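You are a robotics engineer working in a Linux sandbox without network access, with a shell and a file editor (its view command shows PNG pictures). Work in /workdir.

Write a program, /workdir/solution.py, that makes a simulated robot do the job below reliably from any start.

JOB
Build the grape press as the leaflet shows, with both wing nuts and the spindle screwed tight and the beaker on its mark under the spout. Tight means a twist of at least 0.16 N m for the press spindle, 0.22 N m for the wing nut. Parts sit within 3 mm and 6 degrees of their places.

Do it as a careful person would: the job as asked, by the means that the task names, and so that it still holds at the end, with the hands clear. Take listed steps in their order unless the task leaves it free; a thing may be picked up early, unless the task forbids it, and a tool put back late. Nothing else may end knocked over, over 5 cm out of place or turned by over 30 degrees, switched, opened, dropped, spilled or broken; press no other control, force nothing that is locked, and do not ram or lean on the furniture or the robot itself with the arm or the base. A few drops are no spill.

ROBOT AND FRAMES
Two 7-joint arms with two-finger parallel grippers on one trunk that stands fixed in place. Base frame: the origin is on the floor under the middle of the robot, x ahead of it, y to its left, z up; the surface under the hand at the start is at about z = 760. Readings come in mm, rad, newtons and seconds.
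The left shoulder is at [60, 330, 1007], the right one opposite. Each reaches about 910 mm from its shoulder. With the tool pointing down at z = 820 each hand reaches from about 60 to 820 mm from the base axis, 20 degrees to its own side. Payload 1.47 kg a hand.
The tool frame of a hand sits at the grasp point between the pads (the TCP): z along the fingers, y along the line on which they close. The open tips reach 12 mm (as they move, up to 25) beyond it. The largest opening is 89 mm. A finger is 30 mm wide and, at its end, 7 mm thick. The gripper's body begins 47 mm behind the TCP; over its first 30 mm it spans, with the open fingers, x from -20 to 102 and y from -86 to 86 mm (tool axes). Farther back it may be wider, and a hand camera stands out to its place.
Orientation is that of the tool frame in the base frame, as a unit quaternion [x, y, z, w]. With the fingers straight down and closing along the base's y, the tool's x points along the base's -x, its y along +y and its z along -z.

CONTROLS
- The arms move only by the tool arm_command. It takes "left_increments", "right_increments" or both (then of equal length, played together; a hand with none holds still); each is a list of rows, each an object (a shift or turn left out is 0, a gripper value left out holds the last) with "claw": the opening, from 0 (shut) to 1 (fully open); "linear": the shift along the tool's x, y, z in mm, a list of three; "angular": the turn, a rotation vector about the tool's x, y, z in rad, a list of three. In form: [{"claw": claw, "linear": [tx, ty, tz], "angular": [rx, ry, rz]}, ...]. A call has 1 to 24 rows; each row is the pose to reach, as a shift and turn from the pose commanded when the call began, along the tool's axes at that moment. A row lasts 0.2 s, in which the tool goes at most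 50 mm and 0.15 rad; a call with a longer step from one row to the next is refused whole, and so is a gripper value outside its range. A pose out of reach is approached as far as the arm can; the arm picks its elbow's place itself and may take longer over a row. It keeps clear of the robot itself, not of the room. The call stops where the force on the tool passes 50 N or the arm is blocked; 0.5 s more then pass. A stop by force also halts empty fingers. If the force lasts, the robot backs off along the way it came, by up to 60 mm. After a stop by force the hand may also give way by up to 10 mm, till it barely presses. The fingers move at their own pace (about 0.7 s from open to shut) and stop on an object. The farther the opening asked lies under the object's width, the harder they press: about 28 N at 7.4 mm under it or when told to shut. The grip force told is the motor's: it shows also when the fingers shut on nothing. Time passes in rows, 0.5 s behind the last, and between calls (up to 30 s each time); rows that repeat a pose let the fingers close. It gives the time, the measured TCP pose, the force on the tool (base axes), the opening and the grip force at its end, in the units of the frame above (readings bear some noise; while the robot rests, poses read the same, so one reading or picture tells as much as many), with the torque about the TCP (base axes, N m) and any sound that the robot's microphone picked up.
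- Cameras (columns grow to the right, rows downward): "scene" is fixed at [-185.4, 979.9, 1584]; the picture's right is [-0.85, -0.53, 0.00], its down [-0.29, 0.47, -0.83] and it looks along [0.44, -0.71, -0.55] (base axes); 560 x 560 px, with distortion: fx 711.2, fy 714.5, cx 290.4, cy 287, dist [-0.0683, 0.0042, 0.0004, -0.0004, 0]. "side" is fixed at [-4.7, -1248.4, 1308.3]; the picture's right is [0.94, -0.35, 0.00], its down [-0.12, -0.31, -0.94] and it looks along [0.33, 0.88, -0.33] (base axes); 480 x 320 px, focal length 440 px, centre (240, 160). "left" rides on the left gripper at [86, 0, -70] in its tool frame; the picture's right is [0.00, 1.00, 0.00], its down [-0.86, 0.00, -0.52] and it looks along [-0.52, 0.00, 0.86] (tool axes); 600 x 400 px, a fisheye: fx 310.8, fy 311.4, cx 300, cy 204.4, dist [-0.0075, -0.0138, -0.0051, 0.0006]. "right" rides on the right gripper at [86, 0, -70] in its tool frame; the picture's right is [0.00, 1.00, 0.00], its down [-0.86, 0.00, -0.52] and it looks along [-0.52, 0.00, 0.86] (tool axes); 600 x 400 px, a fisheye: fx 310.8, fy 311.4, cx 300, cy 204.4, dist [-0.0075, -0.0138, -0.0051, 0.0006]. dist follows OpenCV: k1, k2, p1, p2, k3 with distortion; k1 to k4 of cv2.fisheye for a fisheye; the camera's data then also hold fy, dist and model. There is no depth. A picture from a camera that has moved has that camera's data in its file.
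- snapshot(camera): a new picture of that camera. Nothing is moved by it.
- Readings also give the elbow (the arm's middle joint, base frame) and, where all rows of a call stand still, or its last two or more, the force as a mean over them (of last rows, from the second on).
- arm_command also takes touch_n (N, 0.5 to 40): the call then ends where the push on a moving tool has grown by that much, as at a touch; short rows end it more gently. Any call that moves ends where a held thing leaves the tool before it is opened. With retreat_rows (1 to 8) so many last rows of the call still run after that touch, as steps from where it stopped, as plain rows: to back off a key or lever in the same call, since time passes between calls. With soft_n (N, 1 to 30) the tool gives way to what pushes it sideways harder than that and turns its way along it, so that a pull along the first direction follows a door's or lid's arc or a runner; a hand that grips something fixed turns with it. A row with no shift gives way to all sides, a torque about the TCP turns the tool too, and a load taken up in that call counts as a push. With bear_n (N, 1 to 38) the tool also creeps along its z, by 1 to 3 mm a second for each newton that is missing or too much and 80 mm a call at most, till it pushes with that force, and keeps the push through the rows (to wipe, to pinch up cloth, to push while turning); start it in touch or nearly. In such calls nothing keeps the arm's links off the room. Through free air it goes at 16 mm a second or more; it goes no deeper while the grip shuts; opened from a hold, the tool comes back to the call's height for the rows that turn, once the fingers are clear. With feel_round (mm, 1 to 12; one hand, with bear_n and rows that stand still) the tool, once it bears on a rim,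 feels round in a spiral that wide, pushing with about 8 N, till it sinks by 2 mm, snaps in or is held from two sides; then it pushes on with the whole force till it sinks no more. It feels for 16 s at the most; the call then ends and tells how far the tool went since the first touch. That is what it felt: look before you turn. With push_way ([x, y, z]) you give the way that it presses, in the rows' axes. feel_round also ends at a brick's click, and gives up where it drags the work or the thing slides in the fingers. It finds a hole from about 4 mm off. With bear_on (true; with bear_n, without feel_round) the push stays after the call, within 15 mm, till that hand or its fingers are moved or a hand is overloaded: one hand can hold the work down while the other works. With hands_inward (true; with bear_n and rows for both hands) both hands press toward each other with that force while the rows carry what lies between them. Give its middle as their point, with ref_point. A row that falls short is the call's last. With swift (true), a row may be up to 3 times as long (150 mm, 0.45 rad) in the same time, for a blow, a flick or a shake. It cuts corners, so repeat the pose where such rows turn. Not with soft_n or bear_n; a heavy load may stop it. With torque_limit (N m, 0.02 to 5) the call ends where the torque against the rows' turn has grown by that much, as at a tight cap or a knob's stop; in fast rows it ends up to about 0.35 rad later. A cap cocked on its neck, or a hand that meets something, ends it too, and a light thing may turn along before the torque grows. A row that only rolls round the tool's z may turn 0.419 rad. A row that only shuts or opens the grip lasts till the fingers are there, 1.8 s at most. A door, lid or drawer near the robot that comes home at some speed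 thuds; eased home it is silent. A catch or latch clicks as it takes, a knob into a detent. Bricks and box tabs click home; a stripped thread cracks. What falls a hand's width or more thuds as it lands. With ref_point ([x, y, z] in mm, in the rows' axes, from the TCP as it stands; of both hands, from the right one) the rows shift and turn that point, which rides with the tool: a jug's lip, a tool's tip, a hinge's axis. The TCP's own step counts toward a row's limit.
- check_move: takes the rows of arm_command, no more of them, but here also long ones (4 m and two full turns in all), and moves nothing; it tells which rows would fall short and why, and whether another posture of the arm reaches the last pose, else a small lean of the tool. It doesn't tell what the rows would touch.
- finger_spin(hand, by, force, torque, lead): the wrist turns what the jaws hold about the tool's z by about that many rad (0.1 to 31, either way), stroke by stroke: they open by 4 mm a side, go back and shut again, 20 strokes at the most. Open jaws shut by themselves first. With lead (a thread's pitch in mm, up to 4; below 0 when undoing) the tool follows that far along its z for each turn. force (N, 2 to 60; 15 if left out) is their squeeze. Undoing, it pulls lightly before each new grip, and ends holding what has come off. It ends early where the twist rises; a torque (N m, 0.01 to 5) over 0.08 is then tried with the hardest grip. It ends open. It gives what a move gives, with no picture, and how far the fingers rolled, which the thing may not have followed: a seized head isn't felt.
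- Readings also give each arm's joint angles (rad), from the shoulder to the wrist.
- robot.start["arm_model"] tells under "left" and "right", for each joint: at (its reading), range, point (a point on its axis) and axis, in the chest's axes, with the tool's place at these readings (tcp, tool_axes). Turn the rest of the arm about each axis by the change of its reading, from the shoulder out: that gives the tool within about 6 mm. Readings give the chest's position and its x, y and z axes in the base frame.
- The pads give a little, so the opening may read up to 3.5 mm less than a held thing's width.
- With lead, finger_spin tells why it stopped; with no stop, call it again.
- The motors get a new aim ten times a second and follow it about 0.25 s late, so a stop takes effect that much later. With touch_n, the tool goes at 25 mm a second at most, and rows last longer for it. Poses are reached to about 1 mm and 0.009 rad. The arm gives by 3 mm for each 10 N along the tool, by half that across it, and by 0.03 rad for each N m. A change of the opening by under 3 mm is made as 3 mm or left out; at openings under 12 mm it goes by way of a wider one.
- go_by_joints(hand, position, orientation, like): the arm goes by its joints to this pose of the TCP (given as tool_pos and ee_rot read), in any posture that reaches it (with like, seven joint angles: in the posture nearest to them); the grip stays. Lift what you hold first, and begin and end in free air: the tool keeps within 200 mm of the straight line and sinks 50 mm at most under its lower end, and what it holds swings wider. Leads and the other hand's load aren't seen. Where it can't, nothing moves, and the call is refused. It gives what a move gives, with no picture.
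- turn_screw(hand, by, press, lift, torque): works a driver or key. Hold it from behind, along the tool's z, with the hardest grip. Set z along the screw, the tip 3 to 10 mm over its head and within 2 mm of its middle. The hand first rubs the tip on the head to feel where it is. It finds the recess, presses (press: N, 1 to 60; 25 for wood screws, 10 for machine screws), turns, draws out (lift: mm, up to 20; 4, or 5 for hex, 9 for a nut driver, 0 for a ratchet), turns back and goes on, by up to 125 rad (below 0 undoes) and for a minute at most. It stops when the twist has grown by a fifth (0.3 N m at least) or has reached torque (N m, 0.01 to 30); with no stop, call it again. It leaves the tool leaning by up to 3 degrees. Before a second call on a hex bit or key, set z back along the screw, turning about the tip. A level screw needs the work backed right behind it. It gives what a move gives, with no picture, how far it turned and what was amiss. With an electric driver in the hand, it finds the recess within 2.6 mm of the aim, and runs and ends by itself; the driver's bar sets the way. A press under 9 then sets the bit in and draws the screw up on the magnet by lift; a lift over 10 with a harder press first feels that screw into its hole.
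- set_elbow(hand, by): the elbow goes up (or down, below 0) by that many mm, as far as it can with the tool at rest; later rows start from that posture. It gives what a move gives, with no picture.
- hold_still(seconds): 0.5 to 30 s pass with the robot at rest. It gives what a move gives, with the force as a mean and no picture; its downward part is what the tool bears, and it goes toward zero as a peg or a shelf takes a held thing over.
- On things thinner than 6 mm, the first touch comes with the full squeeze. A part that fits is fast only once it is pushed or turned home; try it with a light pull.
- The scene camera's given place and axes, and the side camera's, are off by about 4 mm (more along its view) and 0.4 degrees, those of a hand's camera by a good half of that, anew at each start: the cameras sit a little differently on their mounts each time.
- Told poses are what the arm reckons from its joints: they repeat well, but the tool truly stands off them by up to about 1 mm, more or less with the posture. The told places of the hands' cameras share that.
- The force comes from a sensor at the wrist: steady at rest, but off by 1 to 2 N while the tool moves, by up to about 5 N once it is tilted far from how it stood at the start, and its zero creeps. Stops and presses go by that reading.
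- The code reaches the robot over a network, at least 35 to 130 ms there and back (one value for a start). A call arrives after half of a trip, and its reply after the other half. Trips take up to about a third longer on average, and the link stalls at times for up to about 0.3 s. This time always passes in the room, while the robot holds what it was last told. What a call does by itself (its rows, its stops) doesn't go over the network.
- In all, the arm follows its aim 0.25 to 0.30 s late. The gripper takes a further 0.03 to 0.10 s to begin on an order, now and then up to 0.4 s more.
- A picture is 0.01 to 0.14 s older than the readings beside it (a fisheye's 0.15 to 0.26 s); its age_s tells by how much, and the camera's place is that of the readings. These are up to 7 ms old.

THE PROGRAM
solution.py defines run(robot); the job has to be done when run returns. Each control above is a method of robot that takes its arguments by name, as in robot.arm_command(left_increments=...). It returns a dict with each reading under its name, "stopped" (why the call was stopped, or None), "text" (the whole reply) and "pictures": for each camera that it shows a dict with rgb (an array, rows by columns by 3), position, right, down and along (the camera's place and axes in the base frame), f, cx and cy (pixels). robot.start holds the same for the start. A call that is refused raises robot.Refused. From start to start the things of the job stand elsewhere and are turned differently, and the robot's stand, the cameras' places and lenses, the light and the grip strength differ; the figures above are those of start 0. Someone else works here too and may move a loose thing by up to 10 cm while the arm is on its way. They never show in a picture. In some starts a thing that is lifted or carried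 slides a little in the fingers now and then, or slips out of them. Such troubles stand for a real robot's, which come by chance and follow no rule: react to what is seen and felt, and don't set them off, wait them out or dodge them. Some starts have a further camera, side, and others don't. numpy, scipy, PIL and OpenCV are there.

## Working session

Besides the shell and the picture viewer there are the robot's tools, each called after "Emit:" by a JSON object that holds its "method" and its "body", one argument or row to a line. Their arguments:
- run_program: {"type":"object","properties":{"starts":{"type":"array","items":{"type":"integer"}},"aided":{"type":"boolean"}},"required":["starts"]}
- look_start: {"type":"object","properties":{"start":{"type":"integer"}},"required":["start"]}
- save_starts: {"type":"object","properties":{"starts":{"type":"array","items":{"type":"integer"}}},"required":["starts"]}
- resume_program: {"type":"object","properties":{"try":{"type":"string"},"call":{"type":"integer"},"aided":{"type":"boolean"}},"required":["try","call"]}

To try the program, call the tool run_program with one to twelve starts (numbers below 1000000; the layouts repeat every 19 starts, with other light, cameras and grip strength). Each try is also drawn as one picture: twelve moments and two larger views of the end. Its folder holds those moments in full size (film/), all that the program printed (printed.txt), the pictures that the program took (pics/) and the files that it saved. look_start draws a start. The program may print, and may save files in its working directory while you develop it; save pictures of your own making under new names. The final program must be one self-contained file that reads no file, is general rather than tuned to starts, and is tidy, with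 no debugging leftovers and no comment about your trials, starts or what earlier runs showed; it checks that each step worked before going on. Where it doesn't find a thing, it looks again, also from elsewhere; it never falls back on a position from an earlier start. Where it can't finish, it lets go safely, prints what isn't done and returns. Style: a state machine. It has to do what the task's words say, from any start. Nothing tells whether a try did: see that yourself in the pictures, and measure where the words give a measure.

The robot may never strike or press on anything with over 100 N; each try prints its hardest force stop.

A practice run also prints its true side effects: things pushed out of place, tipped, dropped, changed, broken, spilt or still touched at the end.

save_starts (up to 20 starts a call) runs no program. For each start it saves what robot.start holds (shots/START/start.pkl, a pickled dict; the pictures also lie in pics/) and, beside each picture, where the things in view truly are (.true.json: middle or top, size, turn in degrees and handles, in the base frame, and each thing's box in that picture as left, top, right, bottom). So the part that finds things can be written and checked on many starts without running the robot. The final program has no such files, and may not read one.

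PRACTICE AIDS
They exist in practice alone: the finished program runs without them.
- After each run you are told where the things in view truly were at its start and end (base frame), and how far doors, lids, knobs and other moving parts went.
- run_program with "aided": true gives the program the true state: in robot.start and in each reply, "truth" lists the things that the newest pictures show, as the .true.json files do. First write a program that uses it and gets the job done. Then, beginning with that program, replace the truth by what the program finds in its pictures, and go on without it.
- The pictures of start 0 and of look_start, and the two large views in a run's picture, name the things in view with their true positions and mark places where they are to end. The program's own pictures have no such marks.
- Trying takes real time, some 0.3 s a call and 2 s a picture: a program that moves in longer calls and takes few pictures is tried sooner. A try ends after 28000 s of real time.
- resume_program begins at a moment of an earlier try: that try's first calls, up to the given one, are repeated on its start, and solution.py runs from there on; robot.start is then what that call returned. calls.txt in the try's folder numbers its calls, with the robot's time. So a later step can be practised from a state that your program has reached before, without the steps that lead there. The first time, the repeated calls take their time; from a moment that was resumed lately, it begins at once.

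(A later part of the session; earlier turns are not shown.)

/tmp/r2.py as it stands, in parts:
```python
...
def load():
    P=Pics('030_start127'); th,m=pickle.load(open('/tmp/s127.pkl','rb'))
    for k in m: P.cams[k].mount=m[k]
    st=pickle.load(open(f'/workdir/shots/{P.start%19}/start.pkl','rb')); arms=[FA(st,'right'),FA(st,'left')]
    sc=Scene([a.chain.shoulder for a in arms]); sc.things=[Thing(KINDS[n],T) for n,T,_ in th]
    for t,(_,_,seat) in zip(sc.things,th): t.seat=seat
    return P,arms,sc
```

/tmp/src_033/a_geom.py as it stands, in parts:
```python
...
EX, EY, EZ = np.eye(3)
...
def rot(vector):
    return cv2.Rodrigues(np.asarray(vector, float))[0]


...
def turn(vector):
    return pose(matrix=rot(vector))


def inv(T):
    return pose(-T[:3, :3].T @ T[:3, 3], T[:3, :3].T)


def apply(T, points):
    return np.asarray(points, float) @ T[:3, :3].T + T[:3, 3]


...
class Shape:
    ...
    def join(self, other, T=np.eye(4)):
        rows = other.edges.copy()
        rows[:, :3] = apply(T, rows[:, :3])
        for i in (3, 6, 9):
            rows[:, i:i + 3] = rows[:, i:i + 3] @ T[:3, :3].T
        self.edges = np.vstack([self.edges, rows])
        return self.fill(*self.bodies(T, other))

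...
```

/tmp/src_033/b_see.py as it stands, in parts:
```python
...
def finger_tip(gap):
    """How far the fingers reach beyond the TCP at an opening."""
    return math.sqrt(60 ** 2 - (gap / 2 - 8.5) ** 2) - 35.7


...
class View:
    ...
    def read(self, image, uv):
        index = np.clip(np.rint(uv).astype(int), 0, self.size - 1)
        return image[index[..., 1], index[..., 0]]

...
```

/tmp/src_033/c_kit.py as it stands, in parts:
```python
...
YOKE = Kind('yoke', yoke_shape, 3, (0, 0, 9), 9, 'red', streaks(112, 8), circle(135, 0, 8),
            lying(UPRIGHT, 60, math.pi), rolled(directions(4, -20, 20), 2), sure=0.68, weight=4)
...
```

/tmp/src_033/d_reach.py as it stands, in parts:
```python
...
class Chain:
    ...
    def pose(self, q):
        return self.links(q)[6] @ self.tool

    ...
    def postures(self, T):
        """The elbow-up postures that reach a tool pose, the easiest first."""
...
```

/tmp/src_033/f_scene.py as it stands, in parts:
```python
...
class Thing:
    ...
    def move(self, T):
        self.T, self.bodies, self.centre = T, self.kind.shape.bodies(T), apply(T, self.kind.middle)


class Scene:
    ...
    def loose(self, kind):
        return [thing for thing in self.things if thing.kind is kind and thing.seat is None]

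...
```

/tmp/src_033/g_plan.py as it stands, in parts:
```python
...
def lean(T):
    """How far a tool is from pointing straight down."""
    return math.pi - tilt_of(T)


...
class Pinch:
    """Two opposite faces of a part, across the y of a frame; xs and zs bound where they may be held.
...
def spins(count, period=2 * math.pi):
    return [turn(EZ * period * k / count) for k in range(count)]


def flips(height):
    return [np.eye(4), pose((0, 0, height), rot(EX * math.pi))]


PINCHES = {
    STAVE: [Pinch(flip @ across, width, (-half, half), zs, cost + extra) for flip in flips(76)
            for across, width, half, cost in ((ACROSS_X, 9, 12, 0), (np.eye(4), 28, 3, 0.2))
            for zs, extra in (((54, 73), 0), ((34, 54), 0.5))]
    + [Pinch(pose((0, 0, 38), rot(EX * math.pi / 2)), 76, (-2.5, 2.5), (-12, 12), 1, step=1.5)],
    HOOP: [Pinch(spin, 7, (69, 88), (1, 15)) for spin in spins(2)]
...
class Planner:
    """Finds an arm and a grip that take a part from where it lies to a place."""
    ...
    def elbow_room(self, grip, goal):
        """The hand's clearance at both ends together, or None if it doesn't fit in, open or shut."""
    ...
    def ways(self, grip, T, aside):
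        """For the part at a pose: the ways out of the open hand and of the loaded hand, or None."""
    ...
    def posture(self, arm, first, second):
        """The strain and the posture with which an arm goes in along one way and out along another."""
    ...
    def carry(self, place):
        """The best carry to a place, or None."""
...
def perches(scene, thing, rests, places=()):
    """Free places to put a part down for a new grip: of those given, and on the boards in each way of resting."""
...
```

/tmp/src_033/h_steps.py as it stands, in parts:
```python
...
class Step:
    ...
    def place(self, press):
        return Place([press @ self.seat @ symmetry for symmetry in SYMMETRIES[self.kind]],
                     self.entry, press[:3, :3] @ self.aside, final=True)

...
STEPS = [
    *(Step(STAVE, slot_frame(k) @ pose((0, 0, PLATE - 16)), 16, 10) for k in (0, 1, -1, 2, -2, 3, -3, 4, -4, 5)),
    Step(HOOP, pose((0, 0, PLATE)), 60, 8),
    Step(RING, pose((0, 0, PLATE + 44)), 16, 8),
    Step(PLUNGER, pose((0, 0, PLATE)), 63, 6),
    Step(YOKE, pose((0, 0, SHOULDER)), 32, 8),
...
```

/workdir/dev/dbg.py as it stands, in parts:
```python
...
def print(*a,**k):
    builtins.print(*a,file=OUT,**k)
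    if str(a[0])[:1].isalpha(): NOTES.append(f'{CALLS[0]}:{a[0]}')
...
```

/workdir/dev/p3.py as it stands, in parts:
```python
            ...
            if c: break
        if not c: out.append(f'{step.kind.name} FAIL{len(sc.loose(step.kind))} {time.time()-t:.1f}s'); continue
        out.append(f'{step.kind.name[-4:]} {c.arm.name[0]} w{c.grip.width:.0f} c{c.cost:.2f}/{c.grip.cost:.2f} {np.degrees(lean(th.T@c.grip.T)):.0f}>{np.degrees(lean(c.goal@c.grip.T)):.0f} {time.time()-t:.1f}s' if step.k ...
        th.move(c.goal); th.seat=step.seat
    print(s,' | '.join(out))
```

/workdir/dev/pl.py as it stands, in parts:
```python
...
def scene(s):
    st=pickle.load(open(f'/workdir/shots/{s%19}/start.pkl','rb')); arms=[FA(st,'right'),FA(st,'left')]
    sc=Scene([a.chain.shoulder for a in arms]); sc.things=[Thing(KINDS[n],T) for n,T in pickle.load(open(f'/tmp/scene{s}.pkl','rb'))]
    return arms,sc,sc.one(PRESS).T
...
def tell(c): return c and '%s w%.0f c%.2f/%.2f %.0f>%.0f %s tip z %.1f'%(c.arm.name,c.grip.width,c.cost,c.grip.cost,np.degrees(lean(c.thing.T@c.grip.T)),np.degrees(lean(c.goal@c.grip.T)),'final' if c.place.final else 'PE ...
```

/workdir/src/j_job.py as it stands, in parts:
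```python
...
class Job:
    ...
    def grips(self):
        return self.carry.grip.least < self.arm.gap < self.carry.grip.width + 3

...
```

View /workdir/pics/a.png

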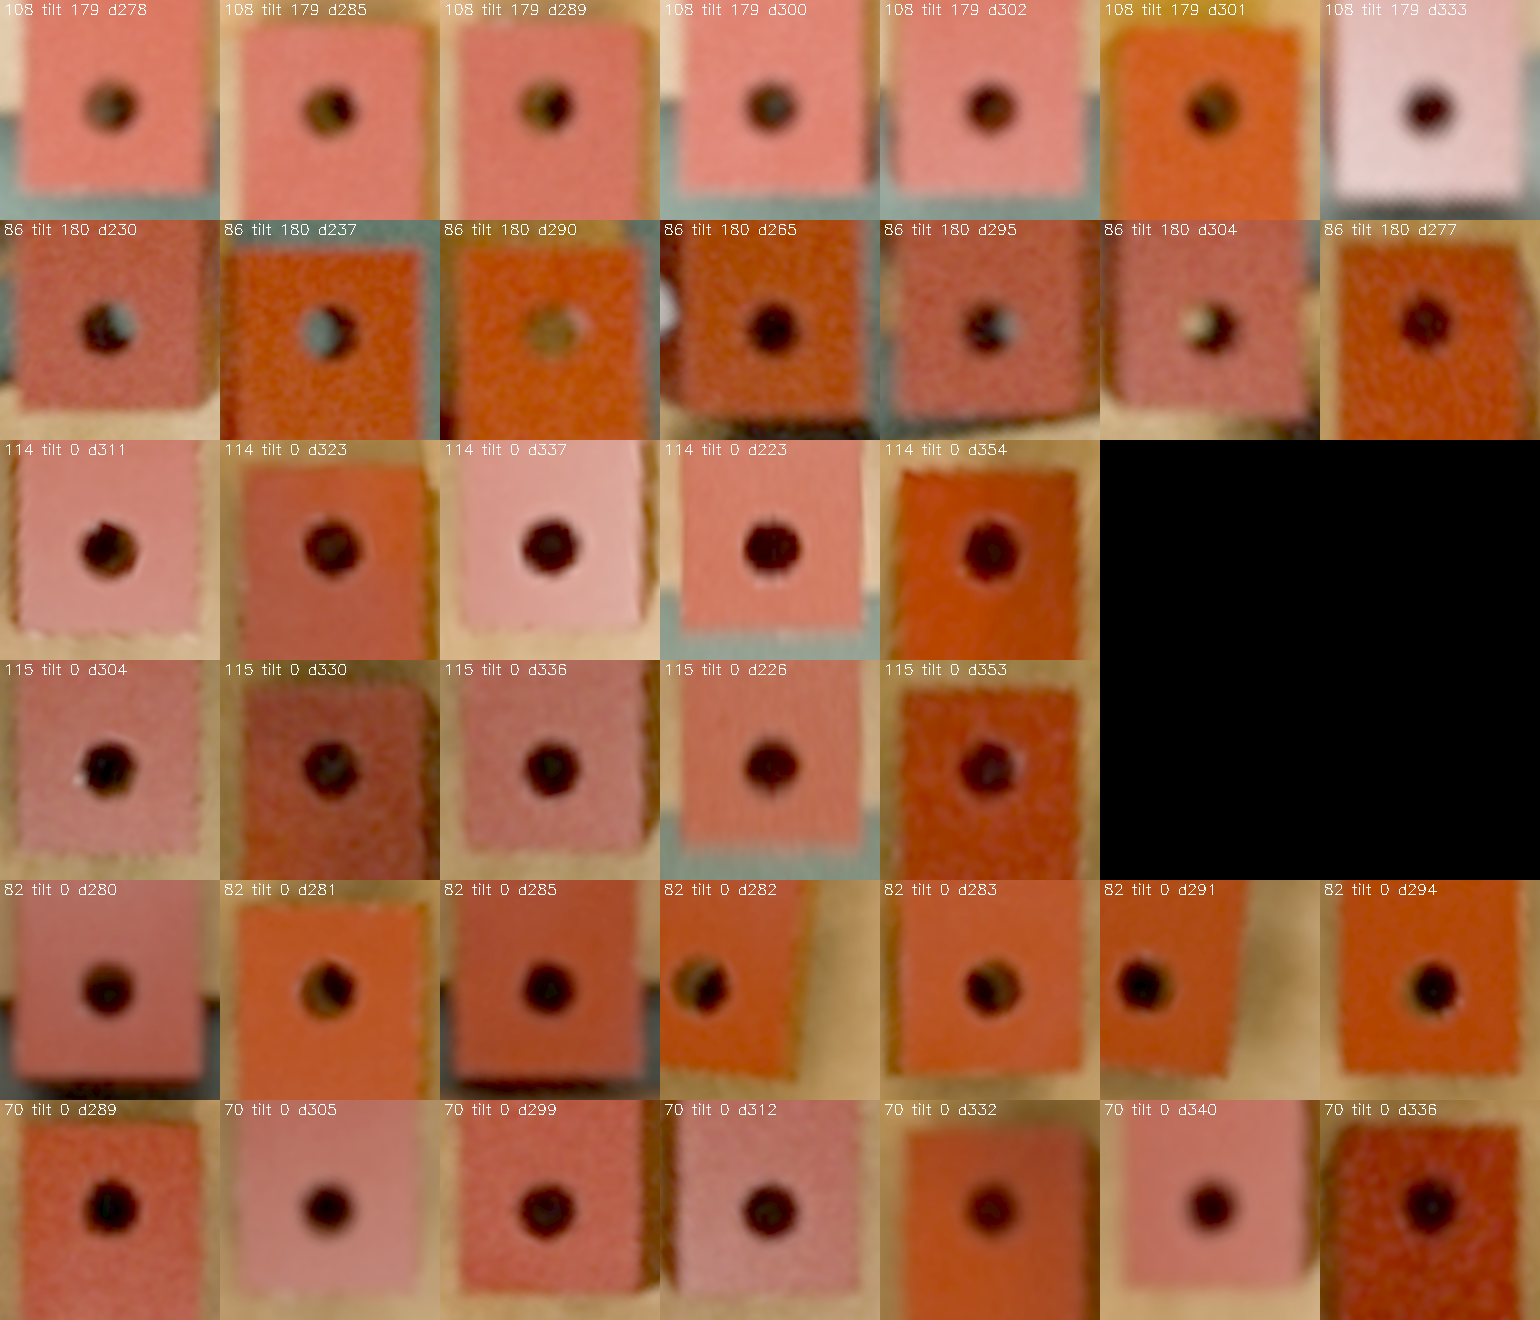

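```bash
cd /workdir && export OPENBLAS_NUM_THREADS=1 && sed -n 1,73p runs/029_start108/log.txt | cut -c1-140; cat dev/pl.py; python3 - <<'E'
import pickle
d=pickle.load(open('/workdir/runs/028_start114/log.pkl','rb'))
print({k:(v['state'],v['todo']) for k,v in d['ck'].items() if v['todo']<=5})
for c,n,k,r in d['trace']:
    if r and 425<c<470 and 'right_force' in r: print(c,n,r['right_force'],r['left_force'],r['right_finger_gap'],r['left_finger_gap'])
E
```

```text
[445 t714 r465] find 
    rec yoke v[0, 1, 2] m0.20 e-419 d[-5.   2.3 -1.3 -1.3 -0.6  1.3]
    closely yoke v[0, 1, 2] 14.5s (0.82, 877, array([380.3, 109.9, 784.3]), array([-1.  , -0.03, -0.  ]))
    rec yoke v[3, 4, 5] m0.85 e846 d[-0.  -0.1  0.1  0.   0.2 -0. ]
[465 t753 r505] plan 
    right w18 c1.56/0.10 30>51 PERCH [380. 110. 786.]
[465 t753 r514] approach 
    rec yoke v[6] m0.80 e167 d[-0.3 -0.  -0.1 -0.  -0.  -0. ]
[469 t768 r521] grasp 
    feel free [-0.7 -0.2  0.3] F[-1.2 -0.6  0.3]
    shut 18.1 F[-0.5 -0.3  0.4]
[474 t774 r527] transport 
    refused 476 go_by_joints it found no way there; nothing moved
    refused 479 go_by_joints it found no way there; nothing moved
    refused 481 go_by_joints it found no way there; nothing moved
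[485 t791 r543] align 
    hand yoke v7 m0.82 d[-1.1  0.2  3.2 -0.1  1.7  0. ]
[487 t792 r545] seat 
    feel free [-0.3 -0.3  1. ] F[ 0.2  2.  -0.3]
[491 t797 r549] release 
[493 t799 r550] find 
    rec yoke v[8, 9, 10] m0.24 e-379 d[-2.1 -3.8 -2.9  2.   9.4  0.4]
    closely yoke v[8, 9, 10] 13.8s (0.85, 1048, array([ 328.7, -374.6,  778.5]), array([-0.01,  0.  ,  1.  ]))
    rec yoke v[11, 12, 13] m0.86 e1078 d[ 0.2  0.1 -0.  -0.   0.3  0.1]
[514 t841 r591] plan 
    left w30 c0.70/0.24 15>15 final [ 329. -375.  779.]
[514 t841 r591] approach 
    rec yoke v[14] m0.63 e104 d[ 0.1 -0.9 -0.2 -0.  -0.  -0. ]
[520 t853 r600] grasp 
    feel free [ 0.1  0.5 -0.3] F[-0.2 -0.4  0.4]
    feel touch [0.3 0.6 1.6] F[-0.3 -0.5  0.9]
    shut 30.0 F[-0.5 -0.5  2.6]
[526 t862 r607] transport 
[527 t867 r612] align 
    hand yoke v15 m0.69 d[-0.5  0.1  0.3 -0.  -0.2  0.2]
    press press base v[15] m0.61 e293 d[-0.1 -1.4  0.1  0.   0.1 -0.2]
[529 t868 r615] seat 
    feel touch [-1.2 -0.6 18.1] F[-0.8 -2.6 -8.9]
    feel touch [ 1.1  0.5 14.4] F[-2.4 -0.2 -4.6]
    feel touch [ 0.   0.3 13.8] F[-1.5  0.1 -4.1]
[535 t877 r627] release 
[537 t879 r628] check 
    press press base v[16] m0.57 e418 d[-1.   0.4 -0.   0.   0.1 -0.2]
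    rec yoke v[16] m0.46 e29 d[-0.4  0.9  1.   1.7  0.1 -0.6]
    press press base v[17, 18, 19] m0.56 e1465 d[-0.9  1.1 -0.5  0.1  0.   0.3]
    rec yoke v[17, 18, 19] m0.74 e873 d[-0.4  2.  -1.   6.3 -0.2  0.1]
yoke, check: it does not sit right
[549 t891 r638] recover 
[549 t891 r638] find 
    gone wing nut [ 418. -556.  769.]
    closely wing nut v[20, 21, 22] 5.6s None
    rec yoke v[20, 21, 22] m0.75 e901 d[-0.1  1.5 -1.4  6.3  0.7  0.1]
[558 t904 r654] plan 
    right w30 c0.07/0.06 6>0 final [ 454. -121.  950.]
[558 t904 r654] approach 
    rec yoke v[23] m0.68 e133 d[-0.   2.4  0.3  0.  -0.   0. ]
[565 t922 r663] grasp 
    feel free [-0.  -0.1  0.3] F[-0.6  0.4  0.2]
    shut 30.0 F[0.  0.4 0.5]
[569 t928 r668] transport 
[570 t930 r670] align 
    hand yoke v24 m0.75 d[-0.2  0.2 -1.1  0.1 -0.5  0.1]
    press press base v[24] m0.63 e413 d[-0.6  0.9  0.   0.   0.1  0. ]
[572 t931 r672] seat 
    feel touch [ 0.8  0.3 34.3] F[-0.4  0.6 -1.9]
    feel touch [-0.5 -0.2 34.3] F[-0.9  0.2 -2. ]
    feel free [-0.6 -0.4  2.3] F[-4.2  1.5  1.1]
[581 t943 r686] release 
[583 t946 r689] check 
    press press base v[25] m0.58 e500 d[-0.9  0.2  0.1 -0.   0.   0.2]
    rec yoke v[25] m0.81 e179 d[-0.1 -0.5 -0.  -0.3 -0.2  0.1]
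    off [ 0.   0.6 -0.4 -0.1 -0.3 -0. ]
[585 t947 r691] seated 
exec(open('/workdir/dev/t.py').read())
class FA:
    def __init__(s,st,name):
        s.name=name; chest=pose(st['chest position'],np.array(st['chest axes']).T); s.chain=Chain(st['arm_model'][name],chest)
KINDS={k.name:k for k in (PRESS,LEAFLET,RACK,MAT,STAVE,YOKE,PLUNGER,SPINDLE,RING,HOOP,BEAKER,NUT)}
def scene(s):
    st=pickle.load(open(f'/workdir/shots/{s%19}/start.pkl','rb')); arms=[FA(st,'right'),FA(st,'left')]
    sc=Scene([a.chain.shoulder for a in arms]); sc.things=[Thing(KINDS[n],T) for n,T in pickle.load(open(f'/tmp/scene{s}.pkl','rb'))]
    return arms,sc,sc.one(PRESS).T
def upto(sc,P,kind):
    for step in STEPS:
        if step.kind is kind: return step
        th=sc.one(step.kind)
        if th: th.move(P@step.seat); th.seat=step.seat
def why(arms,sc,th,place,n=25):
    pl=Planner(arms,sc,th); seen={}
    for base,pinch,k,goal in pl.options(place):
        key=(PINCHES[th.kind].index(pinch),k); r=seen.setdefault(key,dict(low=round(np.degrees(lean(th.T@pinch.T@Pinch.TURNS[k]))),high=round(np.degrees(lean(goal@pinch.T@Pinch.TURNS[k]))),best=-99,pick=0,own=0,goal=0,ikp=set(),ikg=set(),ways=0,post=0))
        for g in pinch.grips(k):
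            gap=g.width+SLACK; c=pl.clearance(pl.room,th.T@g.T,gap); r['best']=round(max(r['best'],c),1)
            if c<1: continue
            r['pick']+=1
            if pl.clearance(pl.own,g.T,gap)<1: continue
            r['own']+=1
            if pl.clearance(pl.room,goal@g.T,gap)<1: continue
            r['goal']+=1
            r['ikp']|={a.name[0] for a in arms if pl.postures(a,th.T@g.T)}; r['ikg']|={a.name[0] for a in arms if pl.postures(a,goal@g.T)}
            if r['ways']<3:
                h=pl.ways(g,th.T,np.zeros(3)); t=pl.ways(g,goal,place.aside); r['w']=(bool(h),bool(t)); r['ways']+=bool(h and t)
                if h and t: r['p']=[(bool(pl.posture(a,*h)),bool(pl.posture(a,*t[::-1]))) for a in arms]
            break
    for k,r in list(seen.items())[:n]: print(k,r)
def checkpoint(run,call):
    D=pickle.load(open(f'/workdir/runs/{run}/log.pkl','rb')); d=D['ck'][call]; st=d['start']; arms=[FA(st,'right'),FA(st,'left')]
    sc=Scene([a.chain.shoulder for a in arms]); sc.things=[Thing(KINDS[n],T) for n,T,_ in d['things']]
    for t,(_,_,seat) in zip(sc.things,d['things']): t.seat=seat
    return arms,sc,(None if d['thing'] is None else sc.things[d['thing']]),STEPS[len(STEPS)-d['todo']]
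def tell(c): return c and '%s w%.0f c%.2f/%.2f %.0f>%.0f %s tip z %.1f'%(c.arm.name,c.grip.width,c.cost,c.grip.cost,np.degrees(lean(c.thing.T@c.grip.T)),np.degrees(lean(c.goal@c.grip.T)),'final' if c.place.final else 'PERCH',apply(c.thing.T@c.grip.T,EZ*finger_tip(c.grip.width))[2])
{359: ('plan', 5), 380: ('check', 5), 382: ('plan', 4), 394: ('find', 4), 414: ('plan', 4), 430: ('find', 4), 450: ('plan', 4), 473: ('check', 4), 475: ('take_head', 4), 553: ('plan', 3), 561: ('find', 3), 581: ('plan', 3), 603: ('find', 3), 614: ('plan', 3), 641: ('check', 3), 643: ('take_head', 3), 717: ('plan', 2), 723: ('find', 2), 743: ('plan', 2), 762: ('check', 2), 764: ('take_head', 2), 820: ('plan', 1), 843: ('check', 1)}
426 go_by_joints [-0.2, -0.2, 0.9] [-0.2, 0.6, 0.3] 13.3 34.0
427 go_by_joints [-0.5, 0.0, 0.5] [-0.5, 0.8, 0.4] 13.3 34.0
428 arm_command [-0.6, -0.2, 0.5] [-0.4, 0.5, 0.3] 13.3 34.0
429 arm_command [-0.4, -0.1, 0.7] [-0.4, 0.5, 0.3] 31.4 34.0
430 arm_command [-0.6, 0.1, 0.6] [-0.3, 0.5, 0.3] 31.4 34.0
431 arm_command [-0.5, 0.0, 0.4] [-0.3, 0.4, 0.3] 31.4 34.0
432 go_by_joints [-0.9, 0.1, 0.3] [-0.5, 0.3, 0.2] 31.4 34.0
433 arm_command [-0.9, 0.0, 0.4] [-0.5, 0.3, 0.2] 88.8 34.0
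434 hold_still [-0.9, 0.0, 0.6] [-0.5, 0.2, 0.2] 88.8 34.0
436 go_by_joints [-0.3, 0.1, 0.5] [-0.5, 0.6, 0.1] 88.8 34.0
437 hold_still [-0.5, -0.1, 0.8] [-0.5, 0.5, 0.1] 88.8 34.0
439 go_by_joints [-0.6, -0.1, 0.8] [-0.3, 0.7, 0.2] 88.8 34.0
440 hold_still [-0.6, -0.2, 1.1] [-0.3, 0.7, 0.2] 88.8 34.0
442 go_by_joints [-0.6, -0.6, 0.5] [-0.6, 0.7, 0.4] 88.8 34.0
443 hold_still [-0.5, -0.2, 0.6] [-0.5, 0.7, 0.4] 88.8 34.0
445 go_by_joints [-0.6, -0.2, 0.4] [-0.4, 0.5, 0.5] 88.8 34.0
446 hold_still [-0.3, -0.1, 0.5] [-0.4, 0.5, 0.3] 88.8 34.0
448 go_by_joints [-0.8, -0.2, 0.8] [-0.5, 0.8, 0.2] 88.8 34.0
449 hold_still [-0.8, -0.3, 1.0] [-0.4, 0.8, 0.2] 88.8 34.0
451 arm_command [-0.6, 0.2, 0.5] [-0.3, 0.9, 0.2] 88.8 34.0
452 go_by_joints [-1.2, 0.4, 0.6] [-0.6, 0.5, 0.3] 88.8 34.0
453 go_by_joints [-0.6, -0.4, 0.8] [-0.8, 0.7, 0.6] 88.8 34.0
454 go_by_joints [-0.5, -0.3, 0.8] [-0.4, 1.1, 0.4] 88.8 34.0
455 go_by_joints [-0.5, -0.2, 0.8] [-0.4, 1.3, 0.9] 88.8 34.0
456 arm_command [-0.5, -0.2, 1.0] [-0.3, 0.6, 0.6] 88.8 50.0
457 hold_still [-0.7, 0.0, 0.9] [-0.1, 0.8, 0.7] 88.8 50.0
459 arm_command [-0.4, -0.2, 0.9] [-0.1, 0.8, 0.5] 88.8 50.0
460 arm_command [-0.3, -0.3, 0.9] [-0.5, 1.0, 0.9] 88.8 50.0
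461 arm_command [-0.5, -0.4, 1.1] [-0.2, 0.9, 0.5] 88.8 50.0
462 arm_command [-0.5, -0.3, 1.1] [-0.2, 0.8, 0.4] 88.8 39.6
463 arm_command [-0.6, -0.4, 1.1] [-0.5, 0.9, 0.5] 88.8 39.6
464 arm_command [-0.7, -0.4, 1.4] [-0.6, 0.9, 0.5] 88.8 39.6
465 arm_command [-0.9, -0.1, 1.2] [-0.7, 1.5, 0.4] 88.8 39.6
466 hold_still [-0.9, 0.0, 1.1] [-0.6, 1.4, 0.3] 88.8 39.6
468 arm_command [-1.0, -0.1, 1.4] [-0.7, 1.1, 0.0] 88.8 39.6
469 arm_command [-0.9, -0.2, 1.2] [-0.7, 1.0, 0.5] 88.8 39.6
```

```bash
cd /workdir && export OPENBLAS_NUM_THREADS=1 && ls /tmp/scene*.pkl | wc -l; python3 - <<'E'
import pickle
d=pickle.load(open('/workdir/runs/028_start114/log.pkl','rb'))
for c,n,k,r in d['trace']:
    if r and 359<c<382 and 'right_force' in r: print(c,n,r['right_force'],r['left_force'],r['right_finger_gap'],r['left_finger_gap'],r['left_finger_force'],r['right_finger_force'])
E
cat > /tmp/flip.py <<'E'
exec(open('/workdir/dev/rp.py').read())
def options(self, place):
    out = []
    for pinch in self.pinches:
        for k, turned in enumerate(Pinch.TURNS):
            tool = pinch.T @ turned
            if (low := lean(self.thing.T @ tool)) < 1.75:
                out += [(pinch.cost + 0.7 * low ** 2 + 0.6 * high ** 2, pinch, k, goal)
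                        for goal in place.poses if (high := lean(goal @ tool)) < 1.75]
    return sorted(out, key=lambda option: option[0])
Planner.options=options
for s in range(19):
    try: arms,sc,pr=scene(s)
    except Exception as e: print(s,e); continue
    for step in STEPS[:14]:
        th=min(sc.loose(step.kind),key=lambda t:math.dist(t.centre,pr[:3,3])); th.move(pr@step.seat); th.seat=step.seat
    th.seat=None; th.move(th.T@flips(18)[1]); t0=time.time()
    pl=Planner(arms,sc,th,0.3); c=pl.carry(STEPS[13].place(pr))
    print(s,pr[:2,3].round(),'direct',tell(c),c and ((inv(pr)@th.T@c.grip.T)[:3,3].round(),(inv(pr)@th.T@c.grip.T)[:3,2].round(2)),round(time.time()-t0))
    t0=time.time(); P=perches(sc,th,[(turn(EY*math.pi/2),spins(2))]); cs=[c for c in map(pl.carry,P[:12:2]) if c]; c=min(cs,key=lambda c:c.cost,default=None)
    print('   edge',len(P),len(cs),tell(c),c and ((inv(pr)@th.T@c.grip.T)[:3,3].round(),(inv(pr)@th.T@c.grip.T)[:3,2].round(2)),round(time.time()-t0),flush=True)
E
timeout -s INT 500 python3 /tmp/flip.py
```

```text
19
360 go_by_joints [-0.2, -0.4, 1.2] [-0.7, 0.4, 0.1] 17.8 34.0 0.1 0.0
361 go_by_joints [0.0, -0.4, 1.1] [-0.5, 0.5, 0.2] 17.8 34.0 0.0 0.1
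362 go_by_joints [-0.3, -0.1, 1.0] [-0.4, 0.6, 0.1] 17.8 34.0 0.0 0.1
363 go_by_joints [-0.1, -0.2, 0.7] [-0.3, 0.4, -0.1] 17.8 34.0 0.1 0.1
364 arm_command [-0.1, -0.1, 0.6] [-0.4, 0.3, 0.0] 39.6 34.0 0.1 0.1
365 hold_still [-0.2, -0.3, 0.7] [-0.5, 0.3, 0.0] 39.6 34.0 0.2 0.2
367 arm_command [-0.3, -0.2, 0.8] [-0.4, 0.3, 0.0] 39.6 34.0 0.1 0.0
368 arm_command [0.0, -0.2, 0.7] [-0.3, 0.2, 0.0] 39.6 34.0 0.1 0.0
369 arm_command [-0.4, -0.5, 0.8] [-0.5, 0.3, 0.0] 39.6 34.0 0.1 0.1
370 arm_command [-0.4, -0.5, 0.8] [-0.4, 0.2, 0.0] 30.0 34.0 0.1 21.8
371 arm_command [-0.3, 0.0, -2.4] [-0.4, 0.4, 0.1] 30.0 34.0 0.0 21.9
372 arm_command [-0.2, 0.3, -2.0] [-0.1, 0.5, 0.1] 30.0 34.0 0.1 22.2
373 hold_still [-0.2, 0.0, -2.3] [-0.1, 0.5, 0.1] 30.0 34.0 0.0 22.0
375 arm_command [-0.5, 0.0, -2.3] [-0.1, 0.6, 0.1] 30.0 34.0 0.1 21.7
376 arm_command [-0.4, -0.4, -2.2] [-0.2, 0.5, 0.1] 30.0 34.0 0.0 22.0
377 arm_command [-0.5, -0.1, -2.3] [0.1, 0.5, 0.0] 30.0 34.0 0.0 22.1
378 arm_command [-1.6, -1.2, 2.1] [0.0, 0.5, 0.0] 30.0 34.0 0.1 21.9
379 arm_command [-0.1, -0.1, 0.4] [0.0, 0.3, 0.0] 40.0 34.0 0.0 0.2
380 arm_command [0.0, -0.3, 0.5] [0.0, 0.4, 0.0] 40.0 34.0 0.0 0.0
381 hold_still [0.0, -0.2, 0.5] [0.0, 0.4, -0.1] 39.6 34.0 0.0 0.0
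0 [414. -25.] direct None None 2
   edge 18 0 None None 8
1 [ 495. -125.] direct None None 1
   edge 20 0 None None 8
2 [448. -77.] direct None None 1
   edge 20 0 None None 8
3 [ 432. -133.] direct None None 1
   edge 20 0 None None 8
4 [ 504. -170.] direct None None 1
   edge 20 0 None None 7
5 [ 519. -132.] direct None None 1
   edge 20 0 None None 8
6 [516. -53.] direct None None 1
   edge 20 0 None None 8
7 [482. -27.] direct None None 1
   edge 20 0 None None 9
8 [ 542. -181.] direct None None 1
   edge 20 0 None None 9
9 [454. -71.] direct None None 1
   edge 20 0 None None 8
10 [ 476. -163.] direct None None 1
   edge 20 0 None None 8
11 [ 554. -120.] direct None None 1
   edge 20 0 None None 8
12 [ 509. -205.] direct None None 1
   edge 20 0 None None 8
13 [ 451. -119.] direct None None 1
   edge 20 0 None None 8
14 [445. -78.] direct None None 1
   edge 20 0 None None 8
15 [ 554. -117.] direct None None 1
   edge 18 0 None None 8
16 [448. -21.] direct None None 1
   edge 20 0 None None 8
17 [ 592. -112.] direct None None 1
   edge 20 0 None None 8
18 [ 492. -236.] direct None None 1
   edge 20 0 None None 8
```

```bash
cd /workdir && export OPENBLAS_NUM_THREADS=1 && python3 - <<'E'
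s=open('/tmp/flip.py').read()
s=s.replace("for s in range(19):","PINCHES[YOKE]+=[Pinch(pose((x,y,9),rot(EX*math.pi/2)),18,(-4,4),(-10,10),0.8) for x in (-10,10) for y in (-60,60)]\nfor s in range(19):")
s=s[:s.index("    t0=time.time(); P=perches")]
s+='''    if not c:
        for base,pinch,k,goal in pl.options(STEPS[13].place(pr)):
            gs=[g for g in pinch.grips(k) if pl.elbow_room(g,goal) is not None]
            if gs and s in (0,17):
                g=gs[0]; h=pl.ways(g,th.T,np.zeros(3)); t=pl.ways(g,goal,np.zeros(3))
                print('  ',len(gs),round(g.cost,2),(inv(pr)@th.T@g.T)[:3,3].round(),(inv(pr)@th.T@g.T)[:3,2].round(2),(inv(pr)@goal@g.T)[:3,2].round(2),[[len(pl.postures(a,T@g.T)) for T in (th.T,goal)] for a in arms],bool(h),bool(t),h and t and [(bool(pl.posture(a,*h)),bool(pl.posture(a,*t[::-1]))) for a in arms])
'''
open('/tmp/flip.py','w').write(s)
E
timeout -s INT 500 python3 /tmp/flip.py 2>&1 | cut -c1-200; sed -n 1,112p src/d_reach.py
```

```text
0 [414. -25.] direct left w18 c4.86/0.45 90>90 final tip z 940.9 (array([ 24.,  67., 941.]), array([-0.26, -0.97,  0.  ])) 8
1 [ 495. -125.] direct right w18 c4.20/0.16 90>90 final tip z 940.9 (array([-19.,  64., 941.]), array([ 0.5 , -0.87,  0.  ])) 6
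2 [448. -77.] direct left w18 c4.38/0.06 90>90 final tip z 941.1 (array([-29.,  60., 941.]), array([1., 0., 0.])) 5
3 [ 432. -133.] direct right w18 c4.76/0.45 90>90 final tip z 941.0 (array([ 24., -67., 941.]), array([-0.26,  0.97, -0.  ])) 6
4 [ 504. -170.] direct right w18 c4.20/0.16 90>90 final tip z 941.0 (array([ 19., -64., 941.]), array([-0.5 ,  0.87, -0.  ])) 3
5 [ 519. -132.] direct right w18 c4.20/0.16 90>90 final tip z 941.2 (array([-19.,  64., 941.]), array([ 0.5 , -0.87,  0.  ])) 5
6 [516. -53.] direct right w18 c4.21/0.16 90>90 final tip z 941.0 (array([ 19., -64., 941.]), array([-0.5 ,  0.87, -0.  ])) 4
7 [482. -27.] direct left w18 c4.18/0.05 90>90 final tip z 941.1 (array([-23., -64., 941.]), array([ 0.97,  0.26, -0.  ])) 4
8 [ 542. -181.] direct right w18 c4.20/0.16 90>90 final tip z 941.0 (array([-19.,  64., 941.]), array([ 0.5 , -0.87,  0.  ])) 4
9 [454. -71.] direct left w18 c4.38/0.06 90>90 final tip z 941.0 (array([-29.,  60., 941.]), array([1., 0., 0.])) 4
10 [ 476. -163.] direct right w18 c4.20/0.16 90>90 final tip z 941.0 (array([ 19., -64., 941.]), array([-0.5 ,  0.87, -0.  ])) 4
11 [ 554. -120.] direct right w18 c4.10/0.07 90>90 final tip z 940.8 (array([-20.,  70., 941.]), array([ 0.71, -0.71,  0.  ])) 4
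12 [ 509. -205.] direct right w18 c4.20/0.16 90>90 final tip z 941.1 (array([-19.,  64., 941.]), array([ 0.5 , -0.87,  0.  ])) 5
13 [ 451. -119.] direct left w18 c4.39/0.04 90>90 final tip z 940.9 (array([-26.,  60., 941.]), array([1., 0., 0.])) 4
14 [445. -78.] direct left w18 c4.38/0.06 90>90 final tip z 940.9 (array([-29.,  60., 941.]), array([1., 0., 0.])) 6
15 [ 554. -117.] direct right w18 c4.08/0.07 90>90 final tip z 940.8 (array([-19.,  69., 941.]), array([ 0.71, -0.71,  0.  ])) 5
16 [448. -21.] direct left w18 c4.38/0.06 90>90 final tip z 940.9 (array([-29.,  60., 941.]), array([ 1.,  0., -0.])) 5
17 [ 592. -112.] direct right w18 c4.07/0.07 90>90 final tip z 941.0 (array([-19.,  69., 941.]), array([ 0.71, -0.71,  0.  ])) 3
18 [ 492. -236.] direct right w18 c4.20/0.16 90>90 final tip z 941.0 (array([-19.,  64., 941.]), array([ 0.5 , -0.87,  0.  ])) 6


# ---------------------------------------------------------------- reach and room

def downward(position, heading, pitch=0.0):
    """A tool pose with the camera on the side of a heading; pitch tips the fingers away from that side."""
    return flat(*position, heading) @ turn(EX * math.pi) @ turn(-EY * pitch)


class Chain:
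    """The joints of one arm."""

    def __init__(self, model, chest):
        self.at = np.array(model['at'], float)
        self.low, self.high = np.array(model['range'], float).T
        self.points, self.axes = apply(chest, model['point']), unit(np.array(model['axis']) @ chest[:3, :3].T)
        self.tool = chest @ frame(model['tcp'], model['tool_axes'][2], model['tool_axes'][0])
        self.shoulder = self.points[0]
        self.twists = np.zeros((7, 4, 4))
        self.twists[:, :3, :3] = np.cross(np.eye(3), self.axes[:, None])
        self.twists[:, :3, 3] = np.cross(self.points, self.axes)
        self.squares = self.twists @ self.twists
        side = np.sign(self.shoulder[1])
        self.parking = self.postures(downward(self.shoulder + (140, 310 * side, 130), 1.15 * side))[0]
        parked = np.vstack([self.joints(self.links(self.parking))[[0, 3, 4]], self.pose(self.parking)[:3, 3]])
        mirrored = parked * (1, -1, 1)
        self.other_arm = Room(Solid(np.vstack([end + 120 * np.array(directions(45)) for end in ends]))
                              for ends in zip(mirrored, mirrored[1:]))

    def roll(self, q):
        """How far the last joint has rolled the hand the way that tightens a thread."""
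        return q[6] * np.sign(self.axes[6] @ self.tool[:3, 2])

    def links(self, q):
        change = (q - self.at)[:, None, None]
        out = np.eye(4) + np.sin(change) * self.twists + (1 - np.cos(change)) * self.squares
        for i in range(1, 7):
            out[i] = out[i - 1] @ out[i]
        return out

    def joints(self, links):
        return np.einsum('nij,nj->ni', links[:, :3, :3], self.points) + links[:, :3, 3]

    def pose(self, q):
        return self.links(q)[6] @ self.tool

    def jacobian(self, links):
        axes = np.einsum('nij,nj->ni', links[:, :3, :3], self.axes)
        return np.hstack([cross(axes, (links[6] @ self.tool)[:3, 3] - self.joints(links)) / 300, axes]).T

    def solve(self, T, q, stiff=1.0, rounds=24):
        """The joint angles nearest to q for a tool pose; stiff holds the upper arm's roll back."""
        ease = np.array([1, 1, 1 / stiff, 1, 1, 1, 1])
        for _ in range(rounds):
            links = self.links(q)
            now = links[6] @ self.tool
            error = np.concatenate([(T[:3, 3] - now[:3, 3]) / 300, rotvec(T @ inv(now))])
            if np.abs(error).max() < 1e-3:
                return q
            J = self.jacobian(links)
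            change = ease * (J.T @ np.linalg.solve((J * ease) @ J.T + 1e-3 * np.eye(6), error))
            q = q + change * min(1, 0.5 / np.abs(change).max())
        return None

    def strain(self, q):
        """0 for an easy posture, over 1 for one too near a joint's end, a stretched arm or a straight wrist."""
        room = np.minimum(q - self.low, self.high - q).min()
        agility = np.linalg.svd(self.jacobian(self.links(q)), compute_uv=False)[-1]
        return max(0, (0.45 - room) / 0.35, (0.24 - agility) / 0.15)

    def postures(self, T):
        """The elbow-up postures that reach a tool pose, the easiest first."""
        wrist = T[:3, 3] - 247 * T[:3, 2] - self.shoulder
        if np.linalg.norm(wrist) > 730:
            return []
        found = []
        for roll, bend in ((0, 1.3), (1.2, 0.9), (-1.2, 0.9), (0, -0.7)):
            q = np.array([math.atan2(wrist[1], wrist[0]) * self.axes[0, 2], 0, 0, 1.4, roll, bend, 0])
            q = self.solve(T, q, stiff=40)
            if q is not None:
                q[[0, 2, 4, 6]] = wrap(q[[0, 2, 4, 6]])
                if self.strain(q) < 1 and abs(q[2]) < 0.8 and abs(q[4]) < 2.4:
                    found.append(q)
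                    if q[5] > 0.6 and abs(q[4]) < 1.2:
                        break
        return sorted(found, key=lambda q: self.strain(q) + 0.3 * abs(q[4]))

    def follow(self, poses, q):
        """The postures along a row of tool poses, or None if the arm can't follow them at ease."""
        path = []
        for T in poses:
            after = self.solve(T, q, rounds=15)
            if after is None or self.strain(after) > 1:
                return None
            path.append(q := after)
        return path

    def balls(self, q):
        """Balls (centre, radius) round the forearm and the wrist."""
        _, _, _, elbow, wrist, _, flange = self.joints(links := self.links(q))
        side = links[5, :3, :3] @ self.axes[5]
        runs = ((elbow, wrist, 72, 6), (wrist - 25 * side, wrist + 25 * side, 58, 2),
                (wrist, flange - 90 * links[6, :3, :3] @ self.tool[:3, 2], 55, 3))
        return np.vstack([np.column_stack([np.linspace(a, b, n), np.full(n, r)]) for a, b, r, n in runs])

    def clear(self, q, hand, room, berth):
        """Whether the arm keeps a berth from a room, and together with its hand from the other, parked arm."""
        balls = self.balls(q)
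        return (room.clearance(balls, berth) >= berth
                and self.other_arm.clearance(np.vstack([balls, placed(hand, self.pose(q))]), berth) >= berth)
```

```bash
cd /workdir && export OPENBLAS_NUM_THREADS=1 && cat > /tmp/flip2.py <<'E'
exec(open('/workdir/dev/rp.py').read())
def options(self, place):
    out = []
    for pinch in self.pinches:
        for k, turned in enumerate(Pinch.TURNS):
            tool = pinch.T @ turned
            if (low := lean(self.thing.T @ tool)) < 1.75 and abs(abs(tool[1,2])-math.sin(ANG))<0.01:
                out += [(pinch.cost + 0.7 * low ** 2 + 0.6 * high ** 2, pinch, k, goal)
                        for goal in place.poses if (high := lean(goal @ tool)) < 1.75]
    return sorted(out, key=lambda option: option[0])
Planner.options=options
PINCHES[YOKE]=[Pinch(pose((x,y,9),rot(EX*math.pi/2)),18,(-4,4),(-10,10),0.8) for x in (-10,10) for y in (-55,55)]
for s in range(19):
    arms,sc,pr=scene(s)
    for step in STEPS[:14]:
        th=min(sc.loose(step.kind),key=lambda t:math.dist(t.centre,pr[:3,3])); th.move(pr@step.seat); th.seat=step.seat
    th.seat=None; th.move(th.T@flips(18)[1]); t0=time.time(); out=[]
    for ANG in np.radians([0,15,30,45]):
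        pl=Planner(arms,sc,th,0.3); c=pl.carry(STEPS[13].place(pr))
        if not c: out.append('-'); continue
        A=inv(pr)@th.T@c.grip.T; B=inv(pr)@c.goal@c.grip.T; lever=apply(inv(c.grip.T),YOKE.middle)[2]-finger_tip(18)+5
        out.append('%s c%.2f/%.2f (%.0f,%.0f)>(%.0f,%.0f) L%.0f'%(c.arm.name[0],c.cost,c.grip.cost,*A[:2,3],*B[:2,3],lever))
    print(s,pr[:2,3].round(),' | '.join(out),round(time.time()-t0),flush=True)
E
timeout -s INT 550 python3 /tmp/flip2.py 2>&1 | cut -c1-220
```

```text
0 [414. -25.] - | r c5.37/0.95 (-34,61)>(-34,-61) L-3 | - | - 4
1 [ 495. -125.] l c4.52/0.06 (-29,55)>(-29,-55) L9 | l c5.47/0.95 (-34,-61)>(-34,61) L-3 | - | - 5
2 [448. -77.] l c4.46/0.14 (-29,58)>(-29,-58) L9 | l c5.47/0.95 (-34,-61)>(-34,61) L-3 | - | - 3
3 [ 432. -133.] - | l c5.48/0.95 (-34,-61)>(-34,61) L-3 | - | - 4
4 [ 504. -170.] - | l c5.47/0.95 (-34,61)>(-34,-61) L-3 | - | - 4
5 [ 519. -132.] l c4.46/0.14 (-29,58)>(-29,-58) L9 | l c5.57/0.95 (-34,-61)>(-34,61) L-3 | - | - 5
6 [516. -53.] l c4.46/0.14 (-29,58)>(-29,-58) L9 | l c5.47/0.95 (-34,-61)>(-34,61) L-3 | - | - 4
7 [482. -27.] l c4.46/0.14 (-29,58)>(-29,-58) L9 | l c4.21/0.08 (-28,-60)>(-28,60) L23 | - | - 3
8 [ 542. -181.] l c4.46/0.14 (-29,58)>(-29,-58) L9 | l c5.50/0.95 (-34,-61)>(-34,61) L-3 | - | - 4
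9 [454. -71.] l c4.46/0.14 (-29,58)>(-29,-58) L9 | l c5.47/0.95 (-34,61)>(-34,-61) L-3 | - | - 3
10 [ 476. -163.] - | - | - | - 5
11 [ 554. -120.] l c4.46/0.14 (-29,58)>(-29,-58) L9 | l c5.54/0.95 (-34,-61)>(-34,61) L-3 | - | r c4.10/0.07 (-20,65)>(-20,-65) L41 3
12 [ 509. -205.] - | - | - | - 4
13 [ 451. -119.] l c4.45/0.14 (-29,58)>(-29,-58) L9 | l c5.47/0.95 (-34,-61)>(-34,61) L-3 | - | - 4
14 [445. -78.] l c4.46/0.14 (-29,58)>(-29,-58) L9 | l c5.47/0.95 (-34,-61)>(-34,61) L-3 | - | - 4
15 [ 554. -117.] l c4.46/0.14 (-29,58)>(-29,-58) L9 | l c4.19/0.08 (-28,60)>(-28,-60) L23 | - | r c4.08/0.07 (-19,64)>(-19,-64) L39 3
16 [448. -21.] l c4.46/0.14 (-29,58)>(-29,-58) L9 | r c5.38/0.95 (-34,-61)>(-34,61) L-3 | - | - 3
17 [ 592. -112.] l c4.46/0.14 (-29,58)>(-29,-58) L9 | l c4.26/0.08 (-28,60)>(-28,-60) L23 | - | r c4.07/0.07 (-19,64)>(-19,-64) L39 3
18 [ 492. -236.] - | - | - | - 4
```

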